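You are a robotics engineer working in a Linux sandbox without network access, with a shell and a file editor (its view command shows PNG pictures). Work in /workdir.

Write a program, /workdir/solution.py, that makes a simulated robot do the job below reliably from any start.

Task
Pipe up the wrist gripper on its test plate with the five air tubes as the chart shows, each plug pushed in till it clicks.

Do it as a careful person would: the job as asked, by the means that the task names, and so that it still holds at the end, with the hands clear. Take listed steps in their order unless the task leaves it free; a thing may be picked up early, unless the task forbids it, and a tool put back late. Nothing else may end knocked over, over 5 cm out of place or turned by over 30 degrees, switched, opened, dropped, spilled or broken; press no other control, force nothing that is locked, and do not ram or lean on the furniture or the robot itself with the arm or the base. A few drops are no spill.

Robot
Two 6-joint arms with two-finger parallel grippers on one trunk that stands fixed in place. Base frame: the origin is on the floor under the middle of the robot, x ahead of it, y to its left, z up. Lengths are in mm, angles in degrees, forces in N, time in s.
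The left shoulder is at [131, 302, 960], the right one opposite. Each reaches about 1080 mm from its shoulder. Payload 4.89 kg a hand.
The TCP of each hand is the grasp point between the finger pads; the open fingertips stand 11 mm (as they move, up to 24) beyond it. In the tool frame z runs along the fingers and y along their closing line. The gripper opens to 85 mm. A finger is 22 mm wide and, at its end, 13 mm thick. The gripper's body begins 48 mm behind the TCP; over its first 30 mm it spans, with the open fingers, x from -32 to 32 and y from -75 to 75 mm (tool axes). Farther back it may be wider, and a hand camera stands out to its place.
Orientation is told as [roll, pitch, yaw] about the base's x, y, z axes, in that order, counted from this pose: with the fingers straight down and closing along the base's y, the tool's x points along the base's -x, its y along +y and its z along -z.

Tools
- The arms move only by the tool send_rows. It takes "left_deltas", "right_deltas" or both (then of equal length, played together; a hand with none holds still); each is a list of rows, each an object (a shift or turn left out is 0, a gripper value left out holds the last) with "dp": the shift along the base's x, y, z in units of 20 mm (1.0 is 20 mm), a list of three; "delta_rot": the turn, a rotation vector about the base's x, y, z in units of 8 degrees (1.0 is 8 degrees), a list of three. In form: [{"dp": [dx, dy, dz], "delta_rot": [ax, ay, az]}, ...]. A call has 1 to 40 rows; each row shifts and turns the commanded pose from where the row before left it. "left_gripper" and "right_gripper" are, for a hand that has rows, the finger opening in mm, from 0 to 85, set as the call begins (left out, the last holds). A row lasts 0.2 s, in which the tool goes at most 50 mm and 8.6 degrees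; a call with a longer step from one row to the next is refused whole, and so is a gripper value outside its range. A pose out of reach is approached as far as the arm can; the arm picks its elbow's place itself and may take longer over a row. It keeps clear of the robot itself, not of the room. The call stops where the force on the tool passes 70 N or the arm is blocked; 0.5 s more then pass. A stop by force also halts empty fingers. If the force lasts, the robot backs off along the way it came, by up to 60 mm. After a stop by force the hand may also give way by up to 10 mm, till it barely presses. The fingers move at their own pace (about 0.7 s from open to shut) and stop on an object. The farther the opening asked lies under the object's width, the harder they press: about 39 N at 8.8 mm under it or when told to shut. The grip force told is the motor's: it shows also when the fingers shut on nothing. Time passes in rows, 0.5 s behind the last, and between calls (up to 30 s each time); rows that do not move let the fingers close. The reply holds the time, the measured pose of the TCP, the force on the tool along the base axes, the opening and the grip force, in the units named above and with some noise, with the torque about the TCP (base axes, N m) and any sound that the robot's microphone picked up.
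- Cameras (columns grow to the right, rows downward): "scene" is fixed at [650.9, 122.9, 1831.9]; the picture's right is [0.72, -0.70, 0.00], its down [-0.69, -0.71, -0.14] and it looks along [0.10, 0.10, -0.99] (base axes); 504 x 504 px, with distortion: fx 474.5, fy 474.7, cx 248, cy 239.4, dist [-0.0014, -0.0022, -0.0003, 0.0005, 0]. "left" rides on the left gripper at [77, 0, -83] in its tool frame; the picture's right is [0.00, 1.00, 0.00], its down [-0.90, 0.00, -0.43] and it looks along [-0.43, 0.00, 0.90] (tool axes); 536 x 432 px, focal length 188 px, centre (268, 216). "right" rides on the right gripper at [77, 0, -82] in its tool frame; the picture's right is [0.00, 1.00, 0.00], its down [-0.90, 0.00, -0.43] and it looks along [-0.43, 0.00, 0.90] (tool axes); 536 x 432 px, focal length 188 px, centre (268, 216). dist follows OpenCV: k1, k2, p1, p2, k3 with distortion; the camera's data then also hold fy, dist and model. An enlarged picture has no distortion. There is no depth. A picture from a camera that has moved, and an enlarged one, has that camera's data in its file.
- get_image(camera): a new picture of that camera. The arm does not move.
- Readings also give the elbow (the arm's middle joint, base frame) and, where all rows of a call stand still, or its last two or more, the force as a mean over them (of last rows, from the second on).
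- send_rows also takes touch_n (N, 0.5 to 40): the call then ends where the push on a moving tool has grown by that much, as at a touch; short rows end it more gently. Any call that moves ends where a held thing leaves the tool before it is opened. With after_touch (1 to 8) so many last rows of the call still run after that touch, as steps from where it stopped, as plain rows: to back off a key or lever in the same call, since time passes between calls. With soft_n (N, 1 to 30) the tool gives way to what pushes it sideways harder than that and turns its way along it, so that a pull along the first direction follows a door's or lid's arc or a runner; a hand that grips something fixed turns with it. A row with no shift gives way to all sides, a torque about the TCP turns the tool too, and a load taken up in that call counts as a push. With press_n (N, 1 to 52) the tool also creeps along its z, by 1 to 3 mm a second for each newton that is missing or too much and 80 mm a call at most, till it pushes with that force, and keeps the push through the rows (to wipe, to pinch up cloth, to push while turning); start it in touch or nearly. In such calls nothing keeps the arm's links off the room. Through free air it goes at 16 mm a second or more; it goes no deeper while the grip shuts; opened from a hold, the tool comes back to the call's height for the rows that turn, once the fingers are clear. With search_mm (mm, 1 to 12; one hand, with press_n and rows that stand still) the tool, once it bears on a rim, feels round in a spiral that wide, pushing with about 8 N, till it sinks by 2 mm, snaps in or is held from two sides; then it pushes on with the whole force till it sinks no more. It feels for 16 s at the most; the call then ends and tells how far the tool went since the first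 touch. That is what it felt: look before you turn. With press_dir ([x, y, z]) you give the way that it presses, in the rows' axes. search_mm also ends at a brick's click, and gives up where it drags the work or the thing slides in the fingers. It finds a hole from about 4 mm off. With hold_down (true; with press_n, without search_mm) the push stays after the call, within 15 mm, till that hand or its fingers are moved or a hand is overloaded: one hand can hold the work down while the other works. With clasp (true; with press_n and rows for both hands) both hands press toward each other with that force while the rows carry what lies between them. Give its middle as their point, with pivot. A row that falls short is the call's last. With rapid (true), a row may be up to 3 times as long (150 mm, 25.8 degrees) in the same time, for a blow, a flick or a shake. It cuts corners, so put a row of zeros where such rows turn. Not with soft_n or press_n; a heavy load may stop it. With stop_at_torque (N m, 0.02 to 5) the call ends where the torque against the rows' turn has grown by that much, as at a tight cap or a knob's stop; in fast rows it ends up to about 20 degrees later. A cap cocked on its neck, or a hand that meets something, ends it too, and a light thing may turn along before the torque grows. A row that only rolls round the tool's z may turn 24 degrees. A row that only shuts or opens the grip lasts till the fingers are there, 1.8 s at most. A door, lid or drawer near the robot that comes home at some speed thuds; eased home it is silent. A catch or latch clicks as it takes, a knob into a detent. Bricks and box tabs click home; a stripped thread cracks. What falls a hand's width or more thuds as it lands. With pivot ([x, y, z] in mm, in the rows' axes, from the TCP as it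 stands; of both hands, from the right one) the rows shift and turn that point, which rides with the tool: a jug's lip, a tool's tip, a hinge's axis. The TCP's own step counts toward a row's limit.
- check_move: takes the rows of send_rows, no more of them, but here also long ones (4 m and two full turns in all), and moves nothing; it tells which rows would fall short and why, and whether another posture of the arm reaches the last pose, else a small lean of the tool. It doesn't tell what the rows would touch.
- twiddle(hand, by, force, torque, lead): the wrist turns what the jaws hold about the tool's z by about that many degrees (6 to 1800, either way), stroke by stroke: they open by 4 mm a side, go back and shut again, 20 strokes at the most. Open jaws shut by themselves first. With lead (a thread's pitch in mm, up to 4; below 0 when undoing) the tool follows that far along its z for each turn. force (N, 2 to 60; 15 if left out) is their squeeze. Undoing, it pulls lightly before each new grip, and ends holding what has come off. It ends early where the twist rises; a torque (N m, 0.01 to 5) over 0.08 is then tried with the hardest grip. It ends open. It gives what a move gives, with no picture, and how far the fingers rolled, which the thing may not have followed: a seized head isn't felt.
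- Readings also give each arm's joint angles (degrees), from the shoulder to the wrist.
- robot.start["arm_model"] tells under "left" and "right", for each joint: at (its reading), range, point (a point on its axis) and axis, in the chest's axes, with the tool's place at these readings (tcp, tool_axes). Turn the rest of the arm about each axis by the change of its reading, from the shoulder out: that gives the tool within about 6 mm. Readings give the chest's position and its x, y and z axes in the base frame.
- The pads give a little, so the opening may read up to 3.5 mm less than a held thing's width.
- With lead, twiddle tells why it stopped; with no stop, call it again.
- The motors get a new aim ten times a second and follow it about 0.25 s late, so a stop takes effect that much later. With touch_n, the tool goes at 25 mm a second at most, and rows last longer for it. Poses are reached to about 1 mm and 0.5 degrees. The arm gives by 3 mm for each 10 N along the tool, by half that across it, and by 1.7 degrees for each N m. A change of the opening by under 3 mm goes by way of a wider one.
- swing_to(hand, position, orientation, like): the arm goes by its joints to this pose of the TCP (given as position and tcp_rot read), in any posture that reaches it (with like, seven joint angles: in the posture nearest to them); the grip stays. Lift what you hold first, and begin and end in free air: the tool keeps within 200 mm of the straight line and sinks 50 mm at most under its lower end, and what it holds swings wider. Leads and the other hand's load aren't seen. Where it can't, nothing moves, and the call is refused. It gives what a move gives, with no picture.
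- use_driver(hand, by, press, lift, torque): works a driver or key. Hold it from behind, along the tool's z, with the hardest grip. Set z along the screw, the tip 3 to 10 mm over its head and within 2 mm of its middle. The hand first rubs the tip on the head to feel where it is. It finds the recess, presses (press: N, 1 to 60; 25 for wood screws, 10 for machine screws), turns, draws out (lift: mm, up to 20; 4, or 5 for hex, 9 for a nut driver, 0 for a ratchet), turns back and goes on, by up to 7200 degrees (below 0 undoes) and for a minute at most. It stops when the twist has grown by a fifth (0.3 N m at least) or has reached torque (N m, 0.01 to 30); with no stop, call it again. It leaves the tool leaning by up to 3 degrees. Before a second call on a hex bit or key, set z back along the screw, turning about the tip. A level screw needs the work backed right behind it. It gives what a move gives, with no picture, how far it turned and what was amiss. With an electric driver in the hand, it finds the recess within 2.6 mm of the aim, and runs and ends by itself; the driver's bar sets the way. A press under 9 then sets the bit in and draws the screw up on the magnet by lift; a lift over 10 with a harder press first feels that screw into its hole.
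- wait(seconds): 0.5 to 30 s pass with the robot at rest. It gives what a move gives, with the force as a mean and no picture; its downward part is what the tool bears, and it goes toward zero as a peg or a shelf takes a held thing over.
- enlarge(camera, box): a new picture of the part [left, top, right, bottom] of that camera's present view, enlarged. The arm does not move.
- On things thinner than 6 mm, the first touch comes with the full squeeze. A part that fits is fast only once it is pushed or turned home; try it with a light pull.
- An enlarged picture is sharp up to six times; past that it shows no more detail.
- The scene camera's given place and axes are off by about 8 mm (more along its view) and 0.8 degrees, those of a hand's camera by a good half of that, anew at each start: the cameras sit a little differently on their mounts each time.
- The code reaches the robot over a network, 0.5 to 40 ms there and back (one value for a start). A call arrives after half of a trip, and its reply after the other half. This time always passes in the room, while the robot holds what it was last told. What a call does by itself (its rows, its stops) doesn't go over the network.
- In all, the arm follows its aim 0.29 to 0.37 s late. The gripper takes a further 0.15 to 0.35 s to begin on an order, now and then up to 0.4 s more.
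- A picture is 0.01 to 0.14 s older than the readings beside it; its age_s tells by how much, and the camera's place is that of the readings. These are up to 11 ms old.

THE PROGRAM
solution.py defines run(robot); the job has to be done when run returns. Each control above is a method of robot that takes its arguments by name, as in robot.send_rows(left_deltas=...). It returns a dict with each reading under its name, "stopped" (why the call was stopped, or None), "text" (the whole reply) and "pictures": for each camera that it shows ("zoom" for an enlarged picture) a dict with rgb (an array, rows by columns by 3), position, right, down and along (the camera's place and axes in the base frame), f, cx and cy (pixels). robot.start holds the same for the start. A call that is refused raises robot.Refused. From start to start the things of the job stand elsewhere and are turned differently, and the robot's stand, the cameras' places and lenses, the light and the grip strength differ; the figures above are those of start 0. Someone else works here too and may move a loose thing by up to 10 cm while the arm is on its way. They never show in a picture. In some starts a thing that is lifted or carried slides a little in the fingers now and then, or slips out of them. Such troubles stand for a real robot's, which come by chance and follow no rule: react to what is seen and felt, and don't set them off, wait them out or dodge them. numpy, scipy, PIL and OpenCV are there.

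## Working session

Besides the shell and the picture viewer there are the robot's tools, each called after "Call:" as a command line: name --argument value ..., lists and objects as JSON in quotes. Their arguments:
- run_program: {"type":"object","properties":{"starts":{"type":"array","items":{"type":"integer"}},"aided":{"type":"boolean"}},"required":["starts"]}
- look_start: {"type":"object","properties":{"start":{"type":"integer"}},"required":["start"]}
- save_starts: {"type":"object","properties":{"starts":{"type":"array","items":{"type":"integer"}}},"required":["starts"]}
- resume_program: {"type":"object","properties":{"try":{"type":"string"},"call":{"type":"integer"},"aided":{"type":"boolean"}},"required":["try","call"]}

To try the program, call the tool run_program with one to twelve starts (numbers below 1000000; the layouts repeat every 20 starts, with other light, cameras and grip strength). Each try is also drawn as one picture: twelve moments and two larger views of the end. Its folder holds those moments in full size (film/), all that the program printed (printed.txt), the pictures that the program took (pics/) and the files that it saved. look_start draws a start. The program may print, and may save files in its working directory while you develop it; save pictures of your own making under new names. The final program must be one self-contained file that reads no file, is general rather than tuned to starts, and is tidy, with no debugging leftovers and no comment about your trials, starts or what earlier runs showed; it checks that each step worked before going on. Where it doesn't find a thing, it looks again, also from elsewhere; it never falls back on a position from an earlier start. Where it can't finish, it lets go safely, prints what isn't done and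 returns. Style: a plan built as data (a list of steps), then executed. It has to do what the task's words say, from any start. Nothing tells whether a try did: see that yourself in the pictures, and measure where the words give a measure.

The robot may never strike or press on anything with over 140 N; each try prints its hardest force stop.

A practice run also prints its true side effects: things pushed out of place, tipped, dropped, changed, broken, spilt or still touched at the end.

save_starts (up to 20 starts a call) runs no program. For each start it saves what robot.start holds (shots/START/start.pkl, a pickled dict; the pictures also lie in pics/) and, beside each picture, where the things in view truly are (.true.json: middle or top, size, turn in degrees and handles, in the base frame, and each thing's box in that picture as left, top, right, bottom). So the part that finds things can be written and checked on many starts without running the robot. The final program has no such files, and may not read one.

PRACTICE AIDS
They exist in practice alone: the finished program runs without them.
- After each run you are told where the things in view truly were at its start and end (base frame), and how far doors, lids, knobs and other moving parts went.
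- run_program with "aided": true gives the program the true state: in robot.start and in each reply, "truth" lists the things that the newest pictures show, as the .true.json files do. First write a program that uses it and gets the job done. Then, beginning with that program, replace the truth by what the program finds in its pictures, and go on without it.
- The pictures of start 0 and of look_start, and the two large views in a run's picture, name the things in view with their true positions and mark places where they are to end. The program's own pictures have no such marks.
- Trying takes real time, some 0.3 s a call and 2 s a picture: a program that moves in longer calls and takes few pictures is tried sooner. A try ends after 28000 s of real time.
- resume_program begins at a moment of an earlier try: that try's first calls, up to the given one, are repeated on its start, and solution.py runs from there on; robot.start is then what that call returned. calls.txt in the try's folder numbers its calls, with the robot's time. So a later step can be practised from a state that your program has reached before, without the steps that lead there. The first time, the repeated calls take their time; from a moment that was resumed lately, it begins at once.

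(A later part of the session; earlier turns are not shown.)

Call:
run_program --starts '[450,470,490,466,486,444,452,445,449,471]'

```text
start 450: the program ran to its end; ended at 868 s after 528 calls; force stops 0; side effects: none; picture: runs/060_start450/film.png
truly, at the start (base frame, mm): blue air tube middle [692.0, 520.0, 743.0]; blue tube plug middle [780.0, 543.0, 747.0], turned -87.0 degrees; blue tube plug middle [781.0, 505.0, 747.0], turned -87.0 degrees; red air tube middle [770.0, 451.0, 743.0]; red tube plug middle [892.0, 479.0, 747.0], turned -86.0 degrees; red tube plug middle [895.0, 441.0, 747.0], turned -86.0 degrees; yellow air tube middle [883.0, 350.0, 743.0]; yellow tube plug middle [1001.0, 361.0, 747.0], turned -81.0 degrees; yellow tube plug middle [1007.0, 324.0, 747.0], turned -81.0 degrees; green air tube middle [644.0, 162.0, 743.0]; green tube plug middle [766.0, 117.0, 747.0], turned -118.0 degrees; green tube plug middle [748.0, 83.0, 747.0], turned -118.0 degrees; black air tube middle [838.0, -43.0, 743.0]; black tube plug middle [973.0, -58.0, 747.0], turned -105.0 degrees; black tube plug middle [964.0, -95.0, 747.0], turned -105.0 degrees; white element middle [725.0, -265.0, 776.0], turned -90.0 degrees
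truly, at the end (base frame, mm): blue air tube middle [811.0, 253.0, 824.0]; blue tube plug middle [892.0, 228.0, 840.0], turned -90.0 degrees; blue tube plug middle [892.0, 286.0, 840.0], turned -90.0 degrees; red air tube middle [754.0, 207.0, 777.0]; red tube plug middle [892.0, 190.0, 840.0], turned -90.0 degrees; red tube plug middle [808.0, 134.0, 773.0], turned -90.0 degrees; yellow air tube middle [773.0, 188.0, 774.0]; yellow tube plug middle [892.0, 152.0, 840.0], turned -90.0 degrees; yellow tube plug middle [808.0, 92.0, 773.0], turned -90.0 degrees; green air tube middle [744.0, 129.0, 777.0]; green tube plug middle [808.0, 226.0, 773.0], turned -90.0 degrees; green tube plug middle [892.0, 114.0, 840.0], turned -90.0 degrees; black air tube middle [738.0, 143.0, 776.0]; black tube plug middle [808.0, 268.0, 773.0], turned -90.0 degrees; black tube plug middle [892.0, 76.0, 840.0], turned -90.0 degrees; star knob middle [745.0, -380.0, 887.0], turned -90.0 degrees
Taking the yellow tube: the fingers met something on the way down.
The blue tube to AIR: the plug has slid too far in the fingers.

start 470: the program ran to its end; ended at 819 s after 497 calls; force stops 0; side effects: none; picture: runs/060_start470/film.png
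truly, at the start (base frame, mm): blue air tube middle [692.0, 520.0, 743.0]; blue tube plug middle [780.0, 543.0, 747.0], turned -87.0 degrees; blue tube plug middle [781.0, 505.0, 747.0], turned -87.0 degrees; red air tube middle [770.0, 451.0, 743.0]; red tube plug middle [892.0, 479.0, 747.0], turned -86.0 degrees; red tube plug middle [895.0, 441.0, 747.0], turned -86.0 degrees; yellow air tube middle [883.0, 350.0, 743.0]; yellow tube plug middle [1001.0, 361.0, 747.0], turned -81.0 degrees; yellow tube plug middle [1007.0, 324.0, 747.0], turned -81.0 degrees; green air tube middle [644.0, 162.0, 743.0]; green tube plug middle [766.0, 117.0, 747.0], turned -118.0 degrees; green tube plug middle [748.0, 83.0, 747.0], turned -118.0 degrees; black air tube middle [838.0, -43.0, 743.0]; black tube plug middle [973.0, -58.0, 747.0], turned -105.0 degrees; black tube plug middle [964.0, -95.0, 747.0], turned -105.0 degrees; knurled collet nut middle [680.0, 704.0, 753.0], turned 180.0 degrees
truly, at the end (base frame, mm): blue air tube middle [812.0, 254.0, 823.0]; blue tube plug middle [892.0, 228.0, 840.0], turned -90.0 degrees; blue tube plug middle [892.0, 286.0, 840.0], turned -90.0 degrees; red air tube middle [754.0, 208.0, 777.0]; red tube plug middle [892.0, 190.0, 840.0], turned -90.0 degrees; red tube plug middle [808.0, 134.0, 773.0], turned -90.0 degrees; yellow air tube middle [773.0, 187.0, 773.0]; yellow tube plug middle [892.0, 152.0, 840.0], turned -90.0 degrees; yellow tube plug middle [808.0, 92.0, 773.0], turned -90.0 degrees; green air tube middle [745.0, 132.0, 775.0]; green tube plug middle [808.0, 226.0, 773.0], turned -90.0 degrees; green tube plug middle [892.0, 114.0, 840.0], turned -90.0 degrees; black air tube middle [739.0, 143.0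, 775.0]; black tube plug middle [808.0, 268.0, 773.0], turned -90.0 degrees; black tube plug middle [892.0, 76.0, 840.0], turned -90.0 degrees; star knob middle [745.0, -380.0, 887.0], turned -90.0 degrees

start 490: the program ran to its end; ended at 811 s after 496 calls; force stops 0; side effects: none; picture: runs/060_start490/film.png
truly, at the start (base frame, mm): blue air tube middle [692.0, 520.0, 743.0]; blue tube plug middle [780.0, 543.0, 747.0], turned -87.0 degrees; blue tube plug middle [781.0, 505.0, 747.0], turned -87.0 degrees; red air tube middle [770.0, 451.0, 743.0]; red tube plug middle [892.0, 479.0, 747.0], turned -86.0 degrees; red tube plug middle [895.0, 441.0, 747.0], turned -86.0 degrees; yellow air tube middle [883.0, 350.0, 743.0]; yellow tube plug middle [1001.0, 361.0, 747.0], turned -81.0 degrees; yellow tube plug middle [1007.0, 324.0, 747.0], turned -81.0 degrees; green air tube middle [644.0, 162.0, 743.0]; green tube plug middle [766.0, 117.0, 747.0], turned -118.0 degrees; green tube plug middle [748.0, 83.0, 747.0], turned -118.0 degrees; black air tube middle [838.0, -43.0, 743.0]; black tube plug middle [973.0, -58.0, 747.0], turned -105.0 degrees; black tube plug middle [964.0, -95.0, 747.0], turned -105.0 degrees
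truly, at the end (base frame, mm): blue air tube middle [812.0, 253.0, 821.0]; blue tube plug middle [892.0, 228.0, 840.0], turned -90.0 degrees; blue tube plug middle [892.0, 286.0, 840.0], turned -90.0 degrees; red air tube middle [754.0, 208.0, 777.0]; red tube plug middle [892.0, 190.0, 840.0], turned -90.0 degrees; red tube plug middle [808.0, 134.0, 773.0], turned -90.0 degrees; yellow air tube middle [773.0, 188.0, 774.0]; yellow tube plug middle [892.0, 152.0, 840.0], turned -90.0 degrees; yellow tube plug middle [808.0, 92.0, 773.0], turned -90.0 degrees; green air tube middle [744.0, 130.0, 776.0]; green tube plug middle [808.0, 226.0, 773.0], turned -90.0 degrees; green tube plug middle [892.0, 114.0, 840.0], turned -90.0 degrees; black air tube middle [739.0, 143.0, 775.0]; black tube plug middle [808.0, 268.0, 773.0], turned -90.0 degrees; black tube plug middle [892.0, 76.0, 840.0], turned -90.0 degrees; star knob middle [745.0, -380.0, 887.0], turned -90.0 degrees
Taking the yellow tube: the fingers met something on the way down.

start 466: the program ran to its end; ended at 779 s after 486 calls; force stops 0; side effects: none; picture: runs/060_start466/film.png
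truly, at the start (base frame, mm): blue air tube middle [885.0, 565.0, 743.0]; blue tube plug middle [975.0, 577.0, 747.0], turned -95.0 degrees; blue tube plug middle [972.0, 539.0, 747.0], turned -95.0 degrees; red air tube middle [855.0, 511.0, 743.0]; red tube plug middle [977.0, 478.0, 747.0], turned -114.0 degrees; red tube plug middle [961.0, 443.0, 747.0], turned -114.0 degrees; yellow air tube middle [718.0, 415.0, 743.0]; yellow tube plug middle [841.0, 442.0, 747.0], turned -86.0 degrees; yellow tube plug middle [843.0, 404.0, 747.0], turned -86.0 degrees; green air tube middle [635.0, 178.0, 742.0]; green tube plug middle [762.0, 148.0, 747.0], turned -112.0 degrees; green tube plug middle [748.0, 112.0, 747.0], turned -112.0 degrees; black air tube middle [895.0, -92.0, 743.0]; black tube plug middle [1015.0, -29.0, 747.0], turned -70.0 degrees; black tube plug middle [1028.0, -64.0, 747.0], turned -70.0 degrees; white element middle [725.0, -215.0, 776.0], turned -90.0 degrees
truly, at the end (base frame, mm): blue air tube middle [812.0, 302.0, 821.0]; blue tube plug middle [892.0, 278.0, 840.0], turned -90.0 degrees; blue tube plug middle [892.0, 336.0, 840.0], turned -90.0 degrees; red air tube middle [753.0, 258.0, 777.0]; red tube plug middle [892.0, 240.0, 840.0], turned -90.0 degrees; red tube plug middle [808.0, 184.0, 773.0], turned -90.0 degrees; yellow air tube middle [760.0, 224.0, 774.0]; yellow tube plug middle [892.0, 202.0, 840.0], turned -90.0 degrees; yellow tube plug middle [808.0, 142.0, 773.0], turned -90.0 degrees; green air tube middle [741.0, 186.0, 776.0]; green tube plug middle [808.0, 276.0, 773.0], turned -90.0 degrees; green tube plug middle [892.0, 164.0, 840.0], turned -90.0 degrees; black air tube middle [740.0, 190.0, 782.0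]; black tube plug middle [808.0, 318.0, 773.0], turned -90.0 degrees; black tube plug middle [892.0, 126.0, 840.0], turned -90.0 degrees; star knob middle [745.0, -330.0, 887.0], turned -90.0 degrees

start 486: the program ran to its end; ended at 726 s after 442 calls; force stops 0; side effects: none; picture: runs/060_start486/film.png
truly, at the start (base frame, mm): blue air tube middle [885.0, 565.0, 743.0]; blue tube plug middle [975.0, 577.0, 747.0], turned -95.0 degrees; blue tube plug middle [972.0, 539.0, 747.0], turned -95.0 degrees; red air tube middle [855.0, 511.0, 743.0]; red tube plug middle [977.0, 478.0, 747.0], turned -114.0 degrees; red tube plug middle [961.0, 443.0, 747.0], turned -114.0 degrees; yellow air tube middle [718.0, 415.0, 743.0]; yellow tube plug middle [841.0, 442.0, 747.0], turned -86.0 degrees; yellow tube plug middle [843.0, 404.0, 747.0], turned -86.0 degrees; green air tube middle [635.0, 178.0, 742.0]; green tube plug middle [762.0, 148.0, 747.0], turned -112.0 degrees; green tube plug middle [748.0, 112.0, 747.0], turned -112.0 degrees; black air tube middle [895.0, -92.0, 743.0]; black tube plug middle [1015.0, -29.0, 747.0], turned -70.0 degrees; black tube plug middle [1028.0, -64.0, 747.0], turned -70.0 degrees; white element middle [725.0, -215.0, 776.0], turned -90.0 degrees
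truly, at the end (base frame, mm): blue air tube middle [813.0, 302.0, 820.0]; blue tube plug middle [892.0, 278.0, 840.0], turned -91.0 degrees; blue tube plug middle [892.0, 336.0, 840.0], turned -90.0 degrees; red air tube middle [754.0, 258.0, 777.0]; red tube plug middle [892.0, 240.0, 840.0], turned -90.0 degrees; red tube plug middle [808.0, 184.0, 773.0], turned -90.0 degrees; yellow air tube middle [755.0, 218.0, 775.0]; yellow tube plug middle [892.0, 202.0, 840.0], turned -90.0 degrees; yellow tube plug middle [808.0, 142.0, 773.0], turned -90.0 degrees; green air tube middle [744.0, 180.0, 776.0]; green tube plug middle [808.0, 276.0, 773.0], turned -90.0 degrees; green tube plug middle [892.0, 164.0, 840.0], turned -90.0 degrees; black air tube middle [739.0, 193.0, 775.0]; black tube plug middle [808.0, 318.0, 773.0], turned -90.0 degrees; black tube plug middle [892.0, 126.0, 840.0], turned -90.0 degrees; filter canister middle [745.0, -330.0, 827.0], turned -90.0 degrees

start 444: the program ran to its end; ended at 656 s after 412 calls; force stops 0; side effects: none; picture: runs/060_start444/film.png
truly, at the start (base frame, mm): blue air tube middle [914.0, 458.0, 743.0]; blue tube plug middle [999.0, 488.0, 747.0], turned -83.0 degrees; blue tube plug middle [1004.0, 450.0, 747.0], turned -83.0 degrees; red air tube middle [639.0, 481.0, 742.0]; red tube plug middle [763.0, 463.0, 747.0], turned -107.0 degrees; red tube plug middle [752.0, 427.0, 747.0], turned -107.0 degrees; yellow air tube middle [822.0, 394.0, 743.0]; yellow tube plug middle [941.0, 433.0, 747.0], turned -80.0 degrees; yellow tube plug middle [948.0, 396.0, 747.0], turned -80.0 degrees; green air tube middle [858.0, -49.0, 743.0]; green tube plug middle [981.0, -5.0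, 747.0], turned -79.0 degrees; green tube plug middle [988.0, -42.0, 747.0], turned -79.0 degrees; black air tube middle [749.0, -108.0, 743.0]; black tube plug middle [884.0, -105.0, 747.0], turned -97.0 degrees; black tube plug middle [880.0, -143.0, 747.0], turned -97.0 degrees; white element middle [725.0, -265.0, 776.0], turned -90.0 degrees
truly, at the end (base frame, mm): blue air tube middle [813.0, 252.0, 820.0]; blue tube plug middle [892.0, 228.0, 840.0], turned -90.0 degrees; blue tube plug middle [892.0, 286.0, 840.0], turned -90.0 degrees; red air tube middle [752.0, 206.0, 777.0]; red tube plug middle [892.0, 190.0, 840.0], turned -90.0 degrees; red tube plug middle [808.0, 134.0, 773.0], turned -90.0 degrees; yellow air tube middle [748.0, 155.0, 774.0]; yellow tube plug middle [892.0, 152.0, 840.0], turned -90.0 degrees; yellow tube plug middle [808.0, 92.0, 773.0], turned -90.0 degrees; green air tube middle [744.0, 130.0, 776.0]; green tube plug middle [808.0, 226.0, 773.0], turned -90.0 degrees; green tube plug middle [892.0, 114.0, 840.0], turned -90.0 degrees; black air tube middle [738.0, 143.0, 776.0]; black tube plug middle [808.0, 268.0, 773.0], turned -90.0 degrees; black tube plug middle [892.0, 76.0, 840.0], turned -90.0 degrees; star knob middle [745.0, -380.0, 887.0], turned -90.0 degrees

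start 452: the program ran to its end; ended at 639 s after 385 calls; force stops 0; side effects: none; picture: runs/060_start452/film.png
truly, at the start (base frame, mm): blue air tube middle [929.0, 464.0, 743.0]; blue tube plug middle [1019.0, 467.0, 747.0], turned -100.0 degrees; blue tube plug middle [1013.0, 430.0, 747.0], turned -100.0 degrees; red air tube middle [675.0, 527.0, 743.0]; red tube plug middle [787.0, 470.0, 747.0], turned -126.0 degrees; red tube plug middle [765.0, 439.0, 747.0], turned -126.0 degrees; yellow air tube middle [778.0, 408.0, 743.0]; yellow tube plug middle [904.0, 425.0, 747.0], turned -96.0 degrees; yellow tube plug middle [900.0, 387.0, 747.0], turned -96.0 degrees; green air tube middle [649.0, -15.0, 743.0]; green tube plug middle [754.0, 62.0, 747.0], turned -62.0 degrees; green tube plug middle [772.0, 29.0, 747.0], turned -62.0 degrees; black air tube middle [831.0, -23.0, 743.0]; black tube plug middle [967.0, -44.0, 747.0], turned -121.0 degrees; black tube plug middle [947.0, -76.0, 747.0], turned -121.0 degrees; knurled collet nut middle [680.0, 704.0, 753.0], turned 180.0 degrees
truly, at the end (base frame, mm): blue air tube middle [814.0, 253.0, 819.0]; blue tube plug middle [892.0, 228.0, 840.0], turned -90.0 degrees; blue tube plug middle [892.0, 286.0, 840.0], turned -90.0 degrees; red air tube middle [755.0, 208.0, 777.0]; red tube plug middle [892.0, 190.0, 840.0], turned -90.0 degrees; red tube plug middle [808.0, 134.0, 773.0], turned -90.0 degrees; yellow air tube middle [752.0, 162.0, 776.0]; yellow tube plug middle [892.0, 152.0, 840.0], turned -90.0 degrees; yellow tube plug middle [808.0, 92.0, 773.0], turned -90.0 degrees; green air tube middle [745.0, 130.0, 777.0]; green tube plug middle [808.0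, 226.0, 773.0], turned -90.0 degrees; green tube plug middle [892.0, 114.0, 840.0], turned -90.0 degrees; black air tube middle [741.0, 136.0, 776.0]; black tube plug middle [808.0, 268.0, 773.0], turned -90.0 degrees; black tube plug middle [892.0, 76.0, 840.0], turned -90.0 degrees; star knob middle [745.0, -380.0, 887.0], turned -90.0 degrees

start 445: the program ran to its end; ended at 739 s after 444 calls; force stops 0; side effects: none; picture: runs/060_start445/film.png
truly, at the start (base frame, mm): blue air tube middle [799.0, 549.0, 743.0]; blue tube plug middle [889.0, 561.0, 747.0], turned -95.0 degrees; blue tube plug middle [885.0, 523.0, 747.0], turned -95.0 degrees; red air tube middle [834.0, 391.0, 743.0]; red tube plug middle [959.0, 405.0, 747.0], turned -93.0 degrees; red tube plug middle [957.0, 367.0, 747.0], turned -93.0 degrees; yellow air tube middle [699.0, 327.0, 743.0]; yellow tube plug middle [808.0, 389.0, 747.0], turned -67.0 degrees; yellow tube plug middle [822.0, 354.0, 747.0], turned -69.0 degrees; green air tube middle [665.0, 33.0, 743.0]; green tube plug middle [794.0, 14.0, 747.0], turned -107.0 degrees; green tube plug middle [783.0, -23.0, 747.0], turned -107.0 degrees; black air tube middle [877.0, -166.0, 743.0]; black tube plug middle [994.0, -98.0, 747.0], turned -68.0 degrees; black tube plug middle [1009.0, -133.0, 747.0], turned -68.0 degrees; white element middle [725.0, -265.0, 776.0], turned -90.0 degrees
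truly, at the end (base frame, mm): blue air tube middle [812.0, 253.0, 822.0]; blue tube plug middle [892.0, 228.0, 840.0], turned -90.0 degrees; blue tube plug middle [892.0, 286.0, 840.0], turned -90.0 degrees; red air tube middle [752.0, 206.0, 778.0]; red tube plug middle [892.0, 190.0, 840.0], turned -90.0 degrees; red tube plug middle [808.0, 134.0, 773.0], turned -90.0 degrees; yellow air tube middle [745.0, 151.0, 776.0]; yellow tube plug middle [892.0, 152.0, 840.0], turned -90.0 degrees; yellow tube plug middle [808.0, 92.0, 773.0], turned -90.0 degrees; green air tube middle [742.0, 132.0, 779.0]; green tube plug middle [808.0, 226.0, 773.0], turned -90.0 degrees; green tube plug middle [892.0, 114.0, 840.0], turned -90.0 degrees; black air tube middle [739.0, 144.0, 775.0]; black tube plug middle [808.0, 268.0, 773.0], turned -90.0 degrees; black tube plug middle [892.0, 76.0, 840.0], turned -90.0 degrees; star knob middle [745.0, -380.0, 887.0], turned -90.0 degrees

start 449: the program ran to its end; ended at 580 s after 361 calls; force stops 0; side effects: none; picture: runs/060_start449/film.png
truly, at the start (base frame, mm): blue air tube middle [886.0, 549.0, 743.0]; blue tube plug middle [976.0, 534.0, 747.0], turned -111.0 degrees; blue tube plug middle [962.0, 499.0, 747.0], turned -111.0 degrees; red air tube middle [746.0, 460.0, 743.0]; red tube plug middle [871.0, 471.0, 747.0], turned -94.0 degrees; red tube plug middle [868.0, 433.0, 747.0], turned -94.0 degrees; yellow air tube middle [674.0, 319.0, 743.0]; yellow tube plug middle [774.0, 395.0, 747.0], turned -61.0 degrees; yellow tube plug middle [792.0, 362.0, 747.0], turned -61.0 degrees; green air tube middle [664.0, -35.0, 744.0]; green tube plug middle [791.0, -5.0, 747.0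], turned -85.0 degrees; green tube plug middle [794.0, -42.0, 747.0], turned -85.0 degrees; black air tube middle [814.0, -49.0, 743.0]; black tube plug middle [949.0, -35.0, 747.0], turned -92.0 degrees; black tube plug middle [948.0, -73.0, 747.0], turned -92.0 degrees
truly, at the end (base frame, mm): blue air tube middle [811.0, 253.0, 824.0]; blue tube plug middle [892.0, 228.0, 840.0], turned -90.0 degrees; blue tube plug middle [892.0, 286.0, 840.0], turned -90.0 degrees; red air tube middle [754.0, 208.0, 777.0]; red tube plug middle [892.0, 190.0, 840.0], turned -90.0 degrees; red tube plug middle [808.0, 134.0, 773.0], turned -90.0 degrees; yellow air tube middle [755.0, 168.0, 775.0]; yellow tube plug middle [892.0, 152.0, 840.0], turned -90.0 degrees; yellow tube plug middle [808.0, 92.0, 773.0], turned -90.0 degrees; green air tube middle [745.0, 130.0, 776.0]; green tube plug middle [808.0, 226.0, 773.0], turned -90.0 degrees; green tube plug middle [892.0, 114.0, 840.0], turned -90.0 degrees; black air tube middle [739.0, 143.0, 775.0]; black tube plug middle [808.0, 268.0, 773.0], turned -90.0 degrees; black tube plug middle [892.0, 76.0, 840.0], turned -90.0 degrees; star knob middle [745.0, -380.0, 887.0], turned -90.0 degrees

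start 471: the program ran to its end; ended at 655 s after 404 calls; force stops 0; side effects: none; picture: runs/060_start471/film.png
truly, at the start (base frame, mm): blue air tube middle [882.0, 504.0, 743.0]; blue tube plug middle [965.0, 532.0, 747.0], turned -76.0 degrees; blue tube plug middle [974.0, 495.0, 747.0], turned -76.0 degrees; red air tube middle [776.0, 456.0, 743.0]; red tube plug middle [901.0, 478.0, 747.0], turned -89.0 degrees; red tube plug middle [900.0, 440.0, 747.0], turned -92.0 degrees; yellow air tube middle [832.0, 428.0, 744.0]; yellow tube plug middle [954.0, 401.0, 747.0], turned -111.0 degrees; yellow tube plug middle [939.0, 361.0, 747.0], turned -116.0 degrees; green air tube middle [668.0, -58.0, 743.0]; green tube plug middle [774.0, 18.0, 747.0], turned -63.0 degrees; green tube plug middle [791.0, -16.0, 747.0], turned -63.0 degrees; black air tube middle [796.0, -44.0, 743.0]; black tube plug middle [928.0, -23.0, 747.0], turned -88.0 degrees; black tube plug middle [929.0, -61.0, 747.0], turned -88.0 degrees; white element middle [725.0, -265.0, 776.0], turned -90.0 degrees
truly, at the end (base frame, mm): blue air tube middle [812.0, 253.0, 821.0]; blue tube plug middle [892.0, 228.0, 840.0], turned -91.0 degrees; blue tube plug middle [892.0, 286.0, 840.0], turned -90.0 degrees; red air tube middle [766.0, 217.0, 778.0]; red tube plug middle [892.0, 190.0, 840.0], turned -90.0 degrees; red tube plug middle [808.0, 134.0, 773.0], turned -90.0 degrees; yellow air tube middle [744.0, 146.0, 776.0]; yellow tube plug middle [892.0, 152.0, 840.0], turned -90.0 degrees; yellow tube plug middle [808.0, 92.0, 773.0], turned -90.0 degrees; green air tube middle [741.0, 133.0, 780.0]; green tube plug middle [808.0, 226.0,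 773.0], turned -90.0 degrees; green tube plug middle [892.0, 114.0, 840.0], turned -90.0 degrees; black air tube middle [736.0, 148.0, 774.0]; black tube plug middle [808.0, 268.0, 773.0], turned -90.0 degrees; black tube plug middle [892.0, 76.0, 840.0], turned -90.0 degrees; star knob middle [745.0, -380.0, 887.0], turned -90.0 degrees
```

```bash
cd /workdir; md5sum solution.py final_v4.txt runs/060_start450/solution.py; grep -nE "open\(|pickle|json|truth|imwrite" solution.py | head -3
```

```text
ac34b591d536aa7c9408c0f6b299011c  solution.py
ac34b591d536aa7c9408c0f6b299011c  final_v4.txt
ac34b591d536aa7c9408c0f6b299011c  runs/060_start450/solution.py
```

View /workdir/runs/060_start450/film.png

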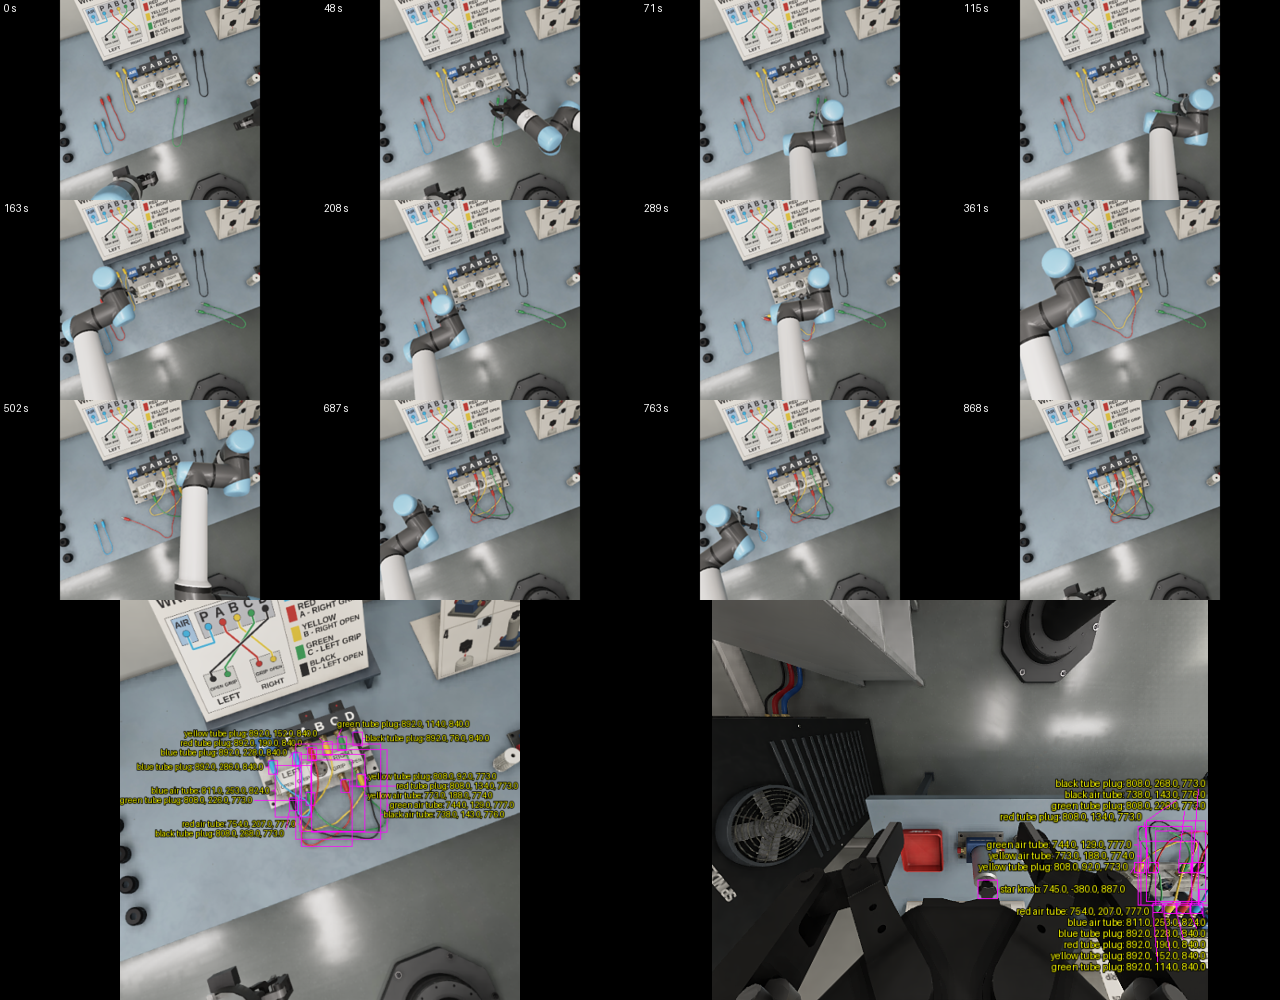

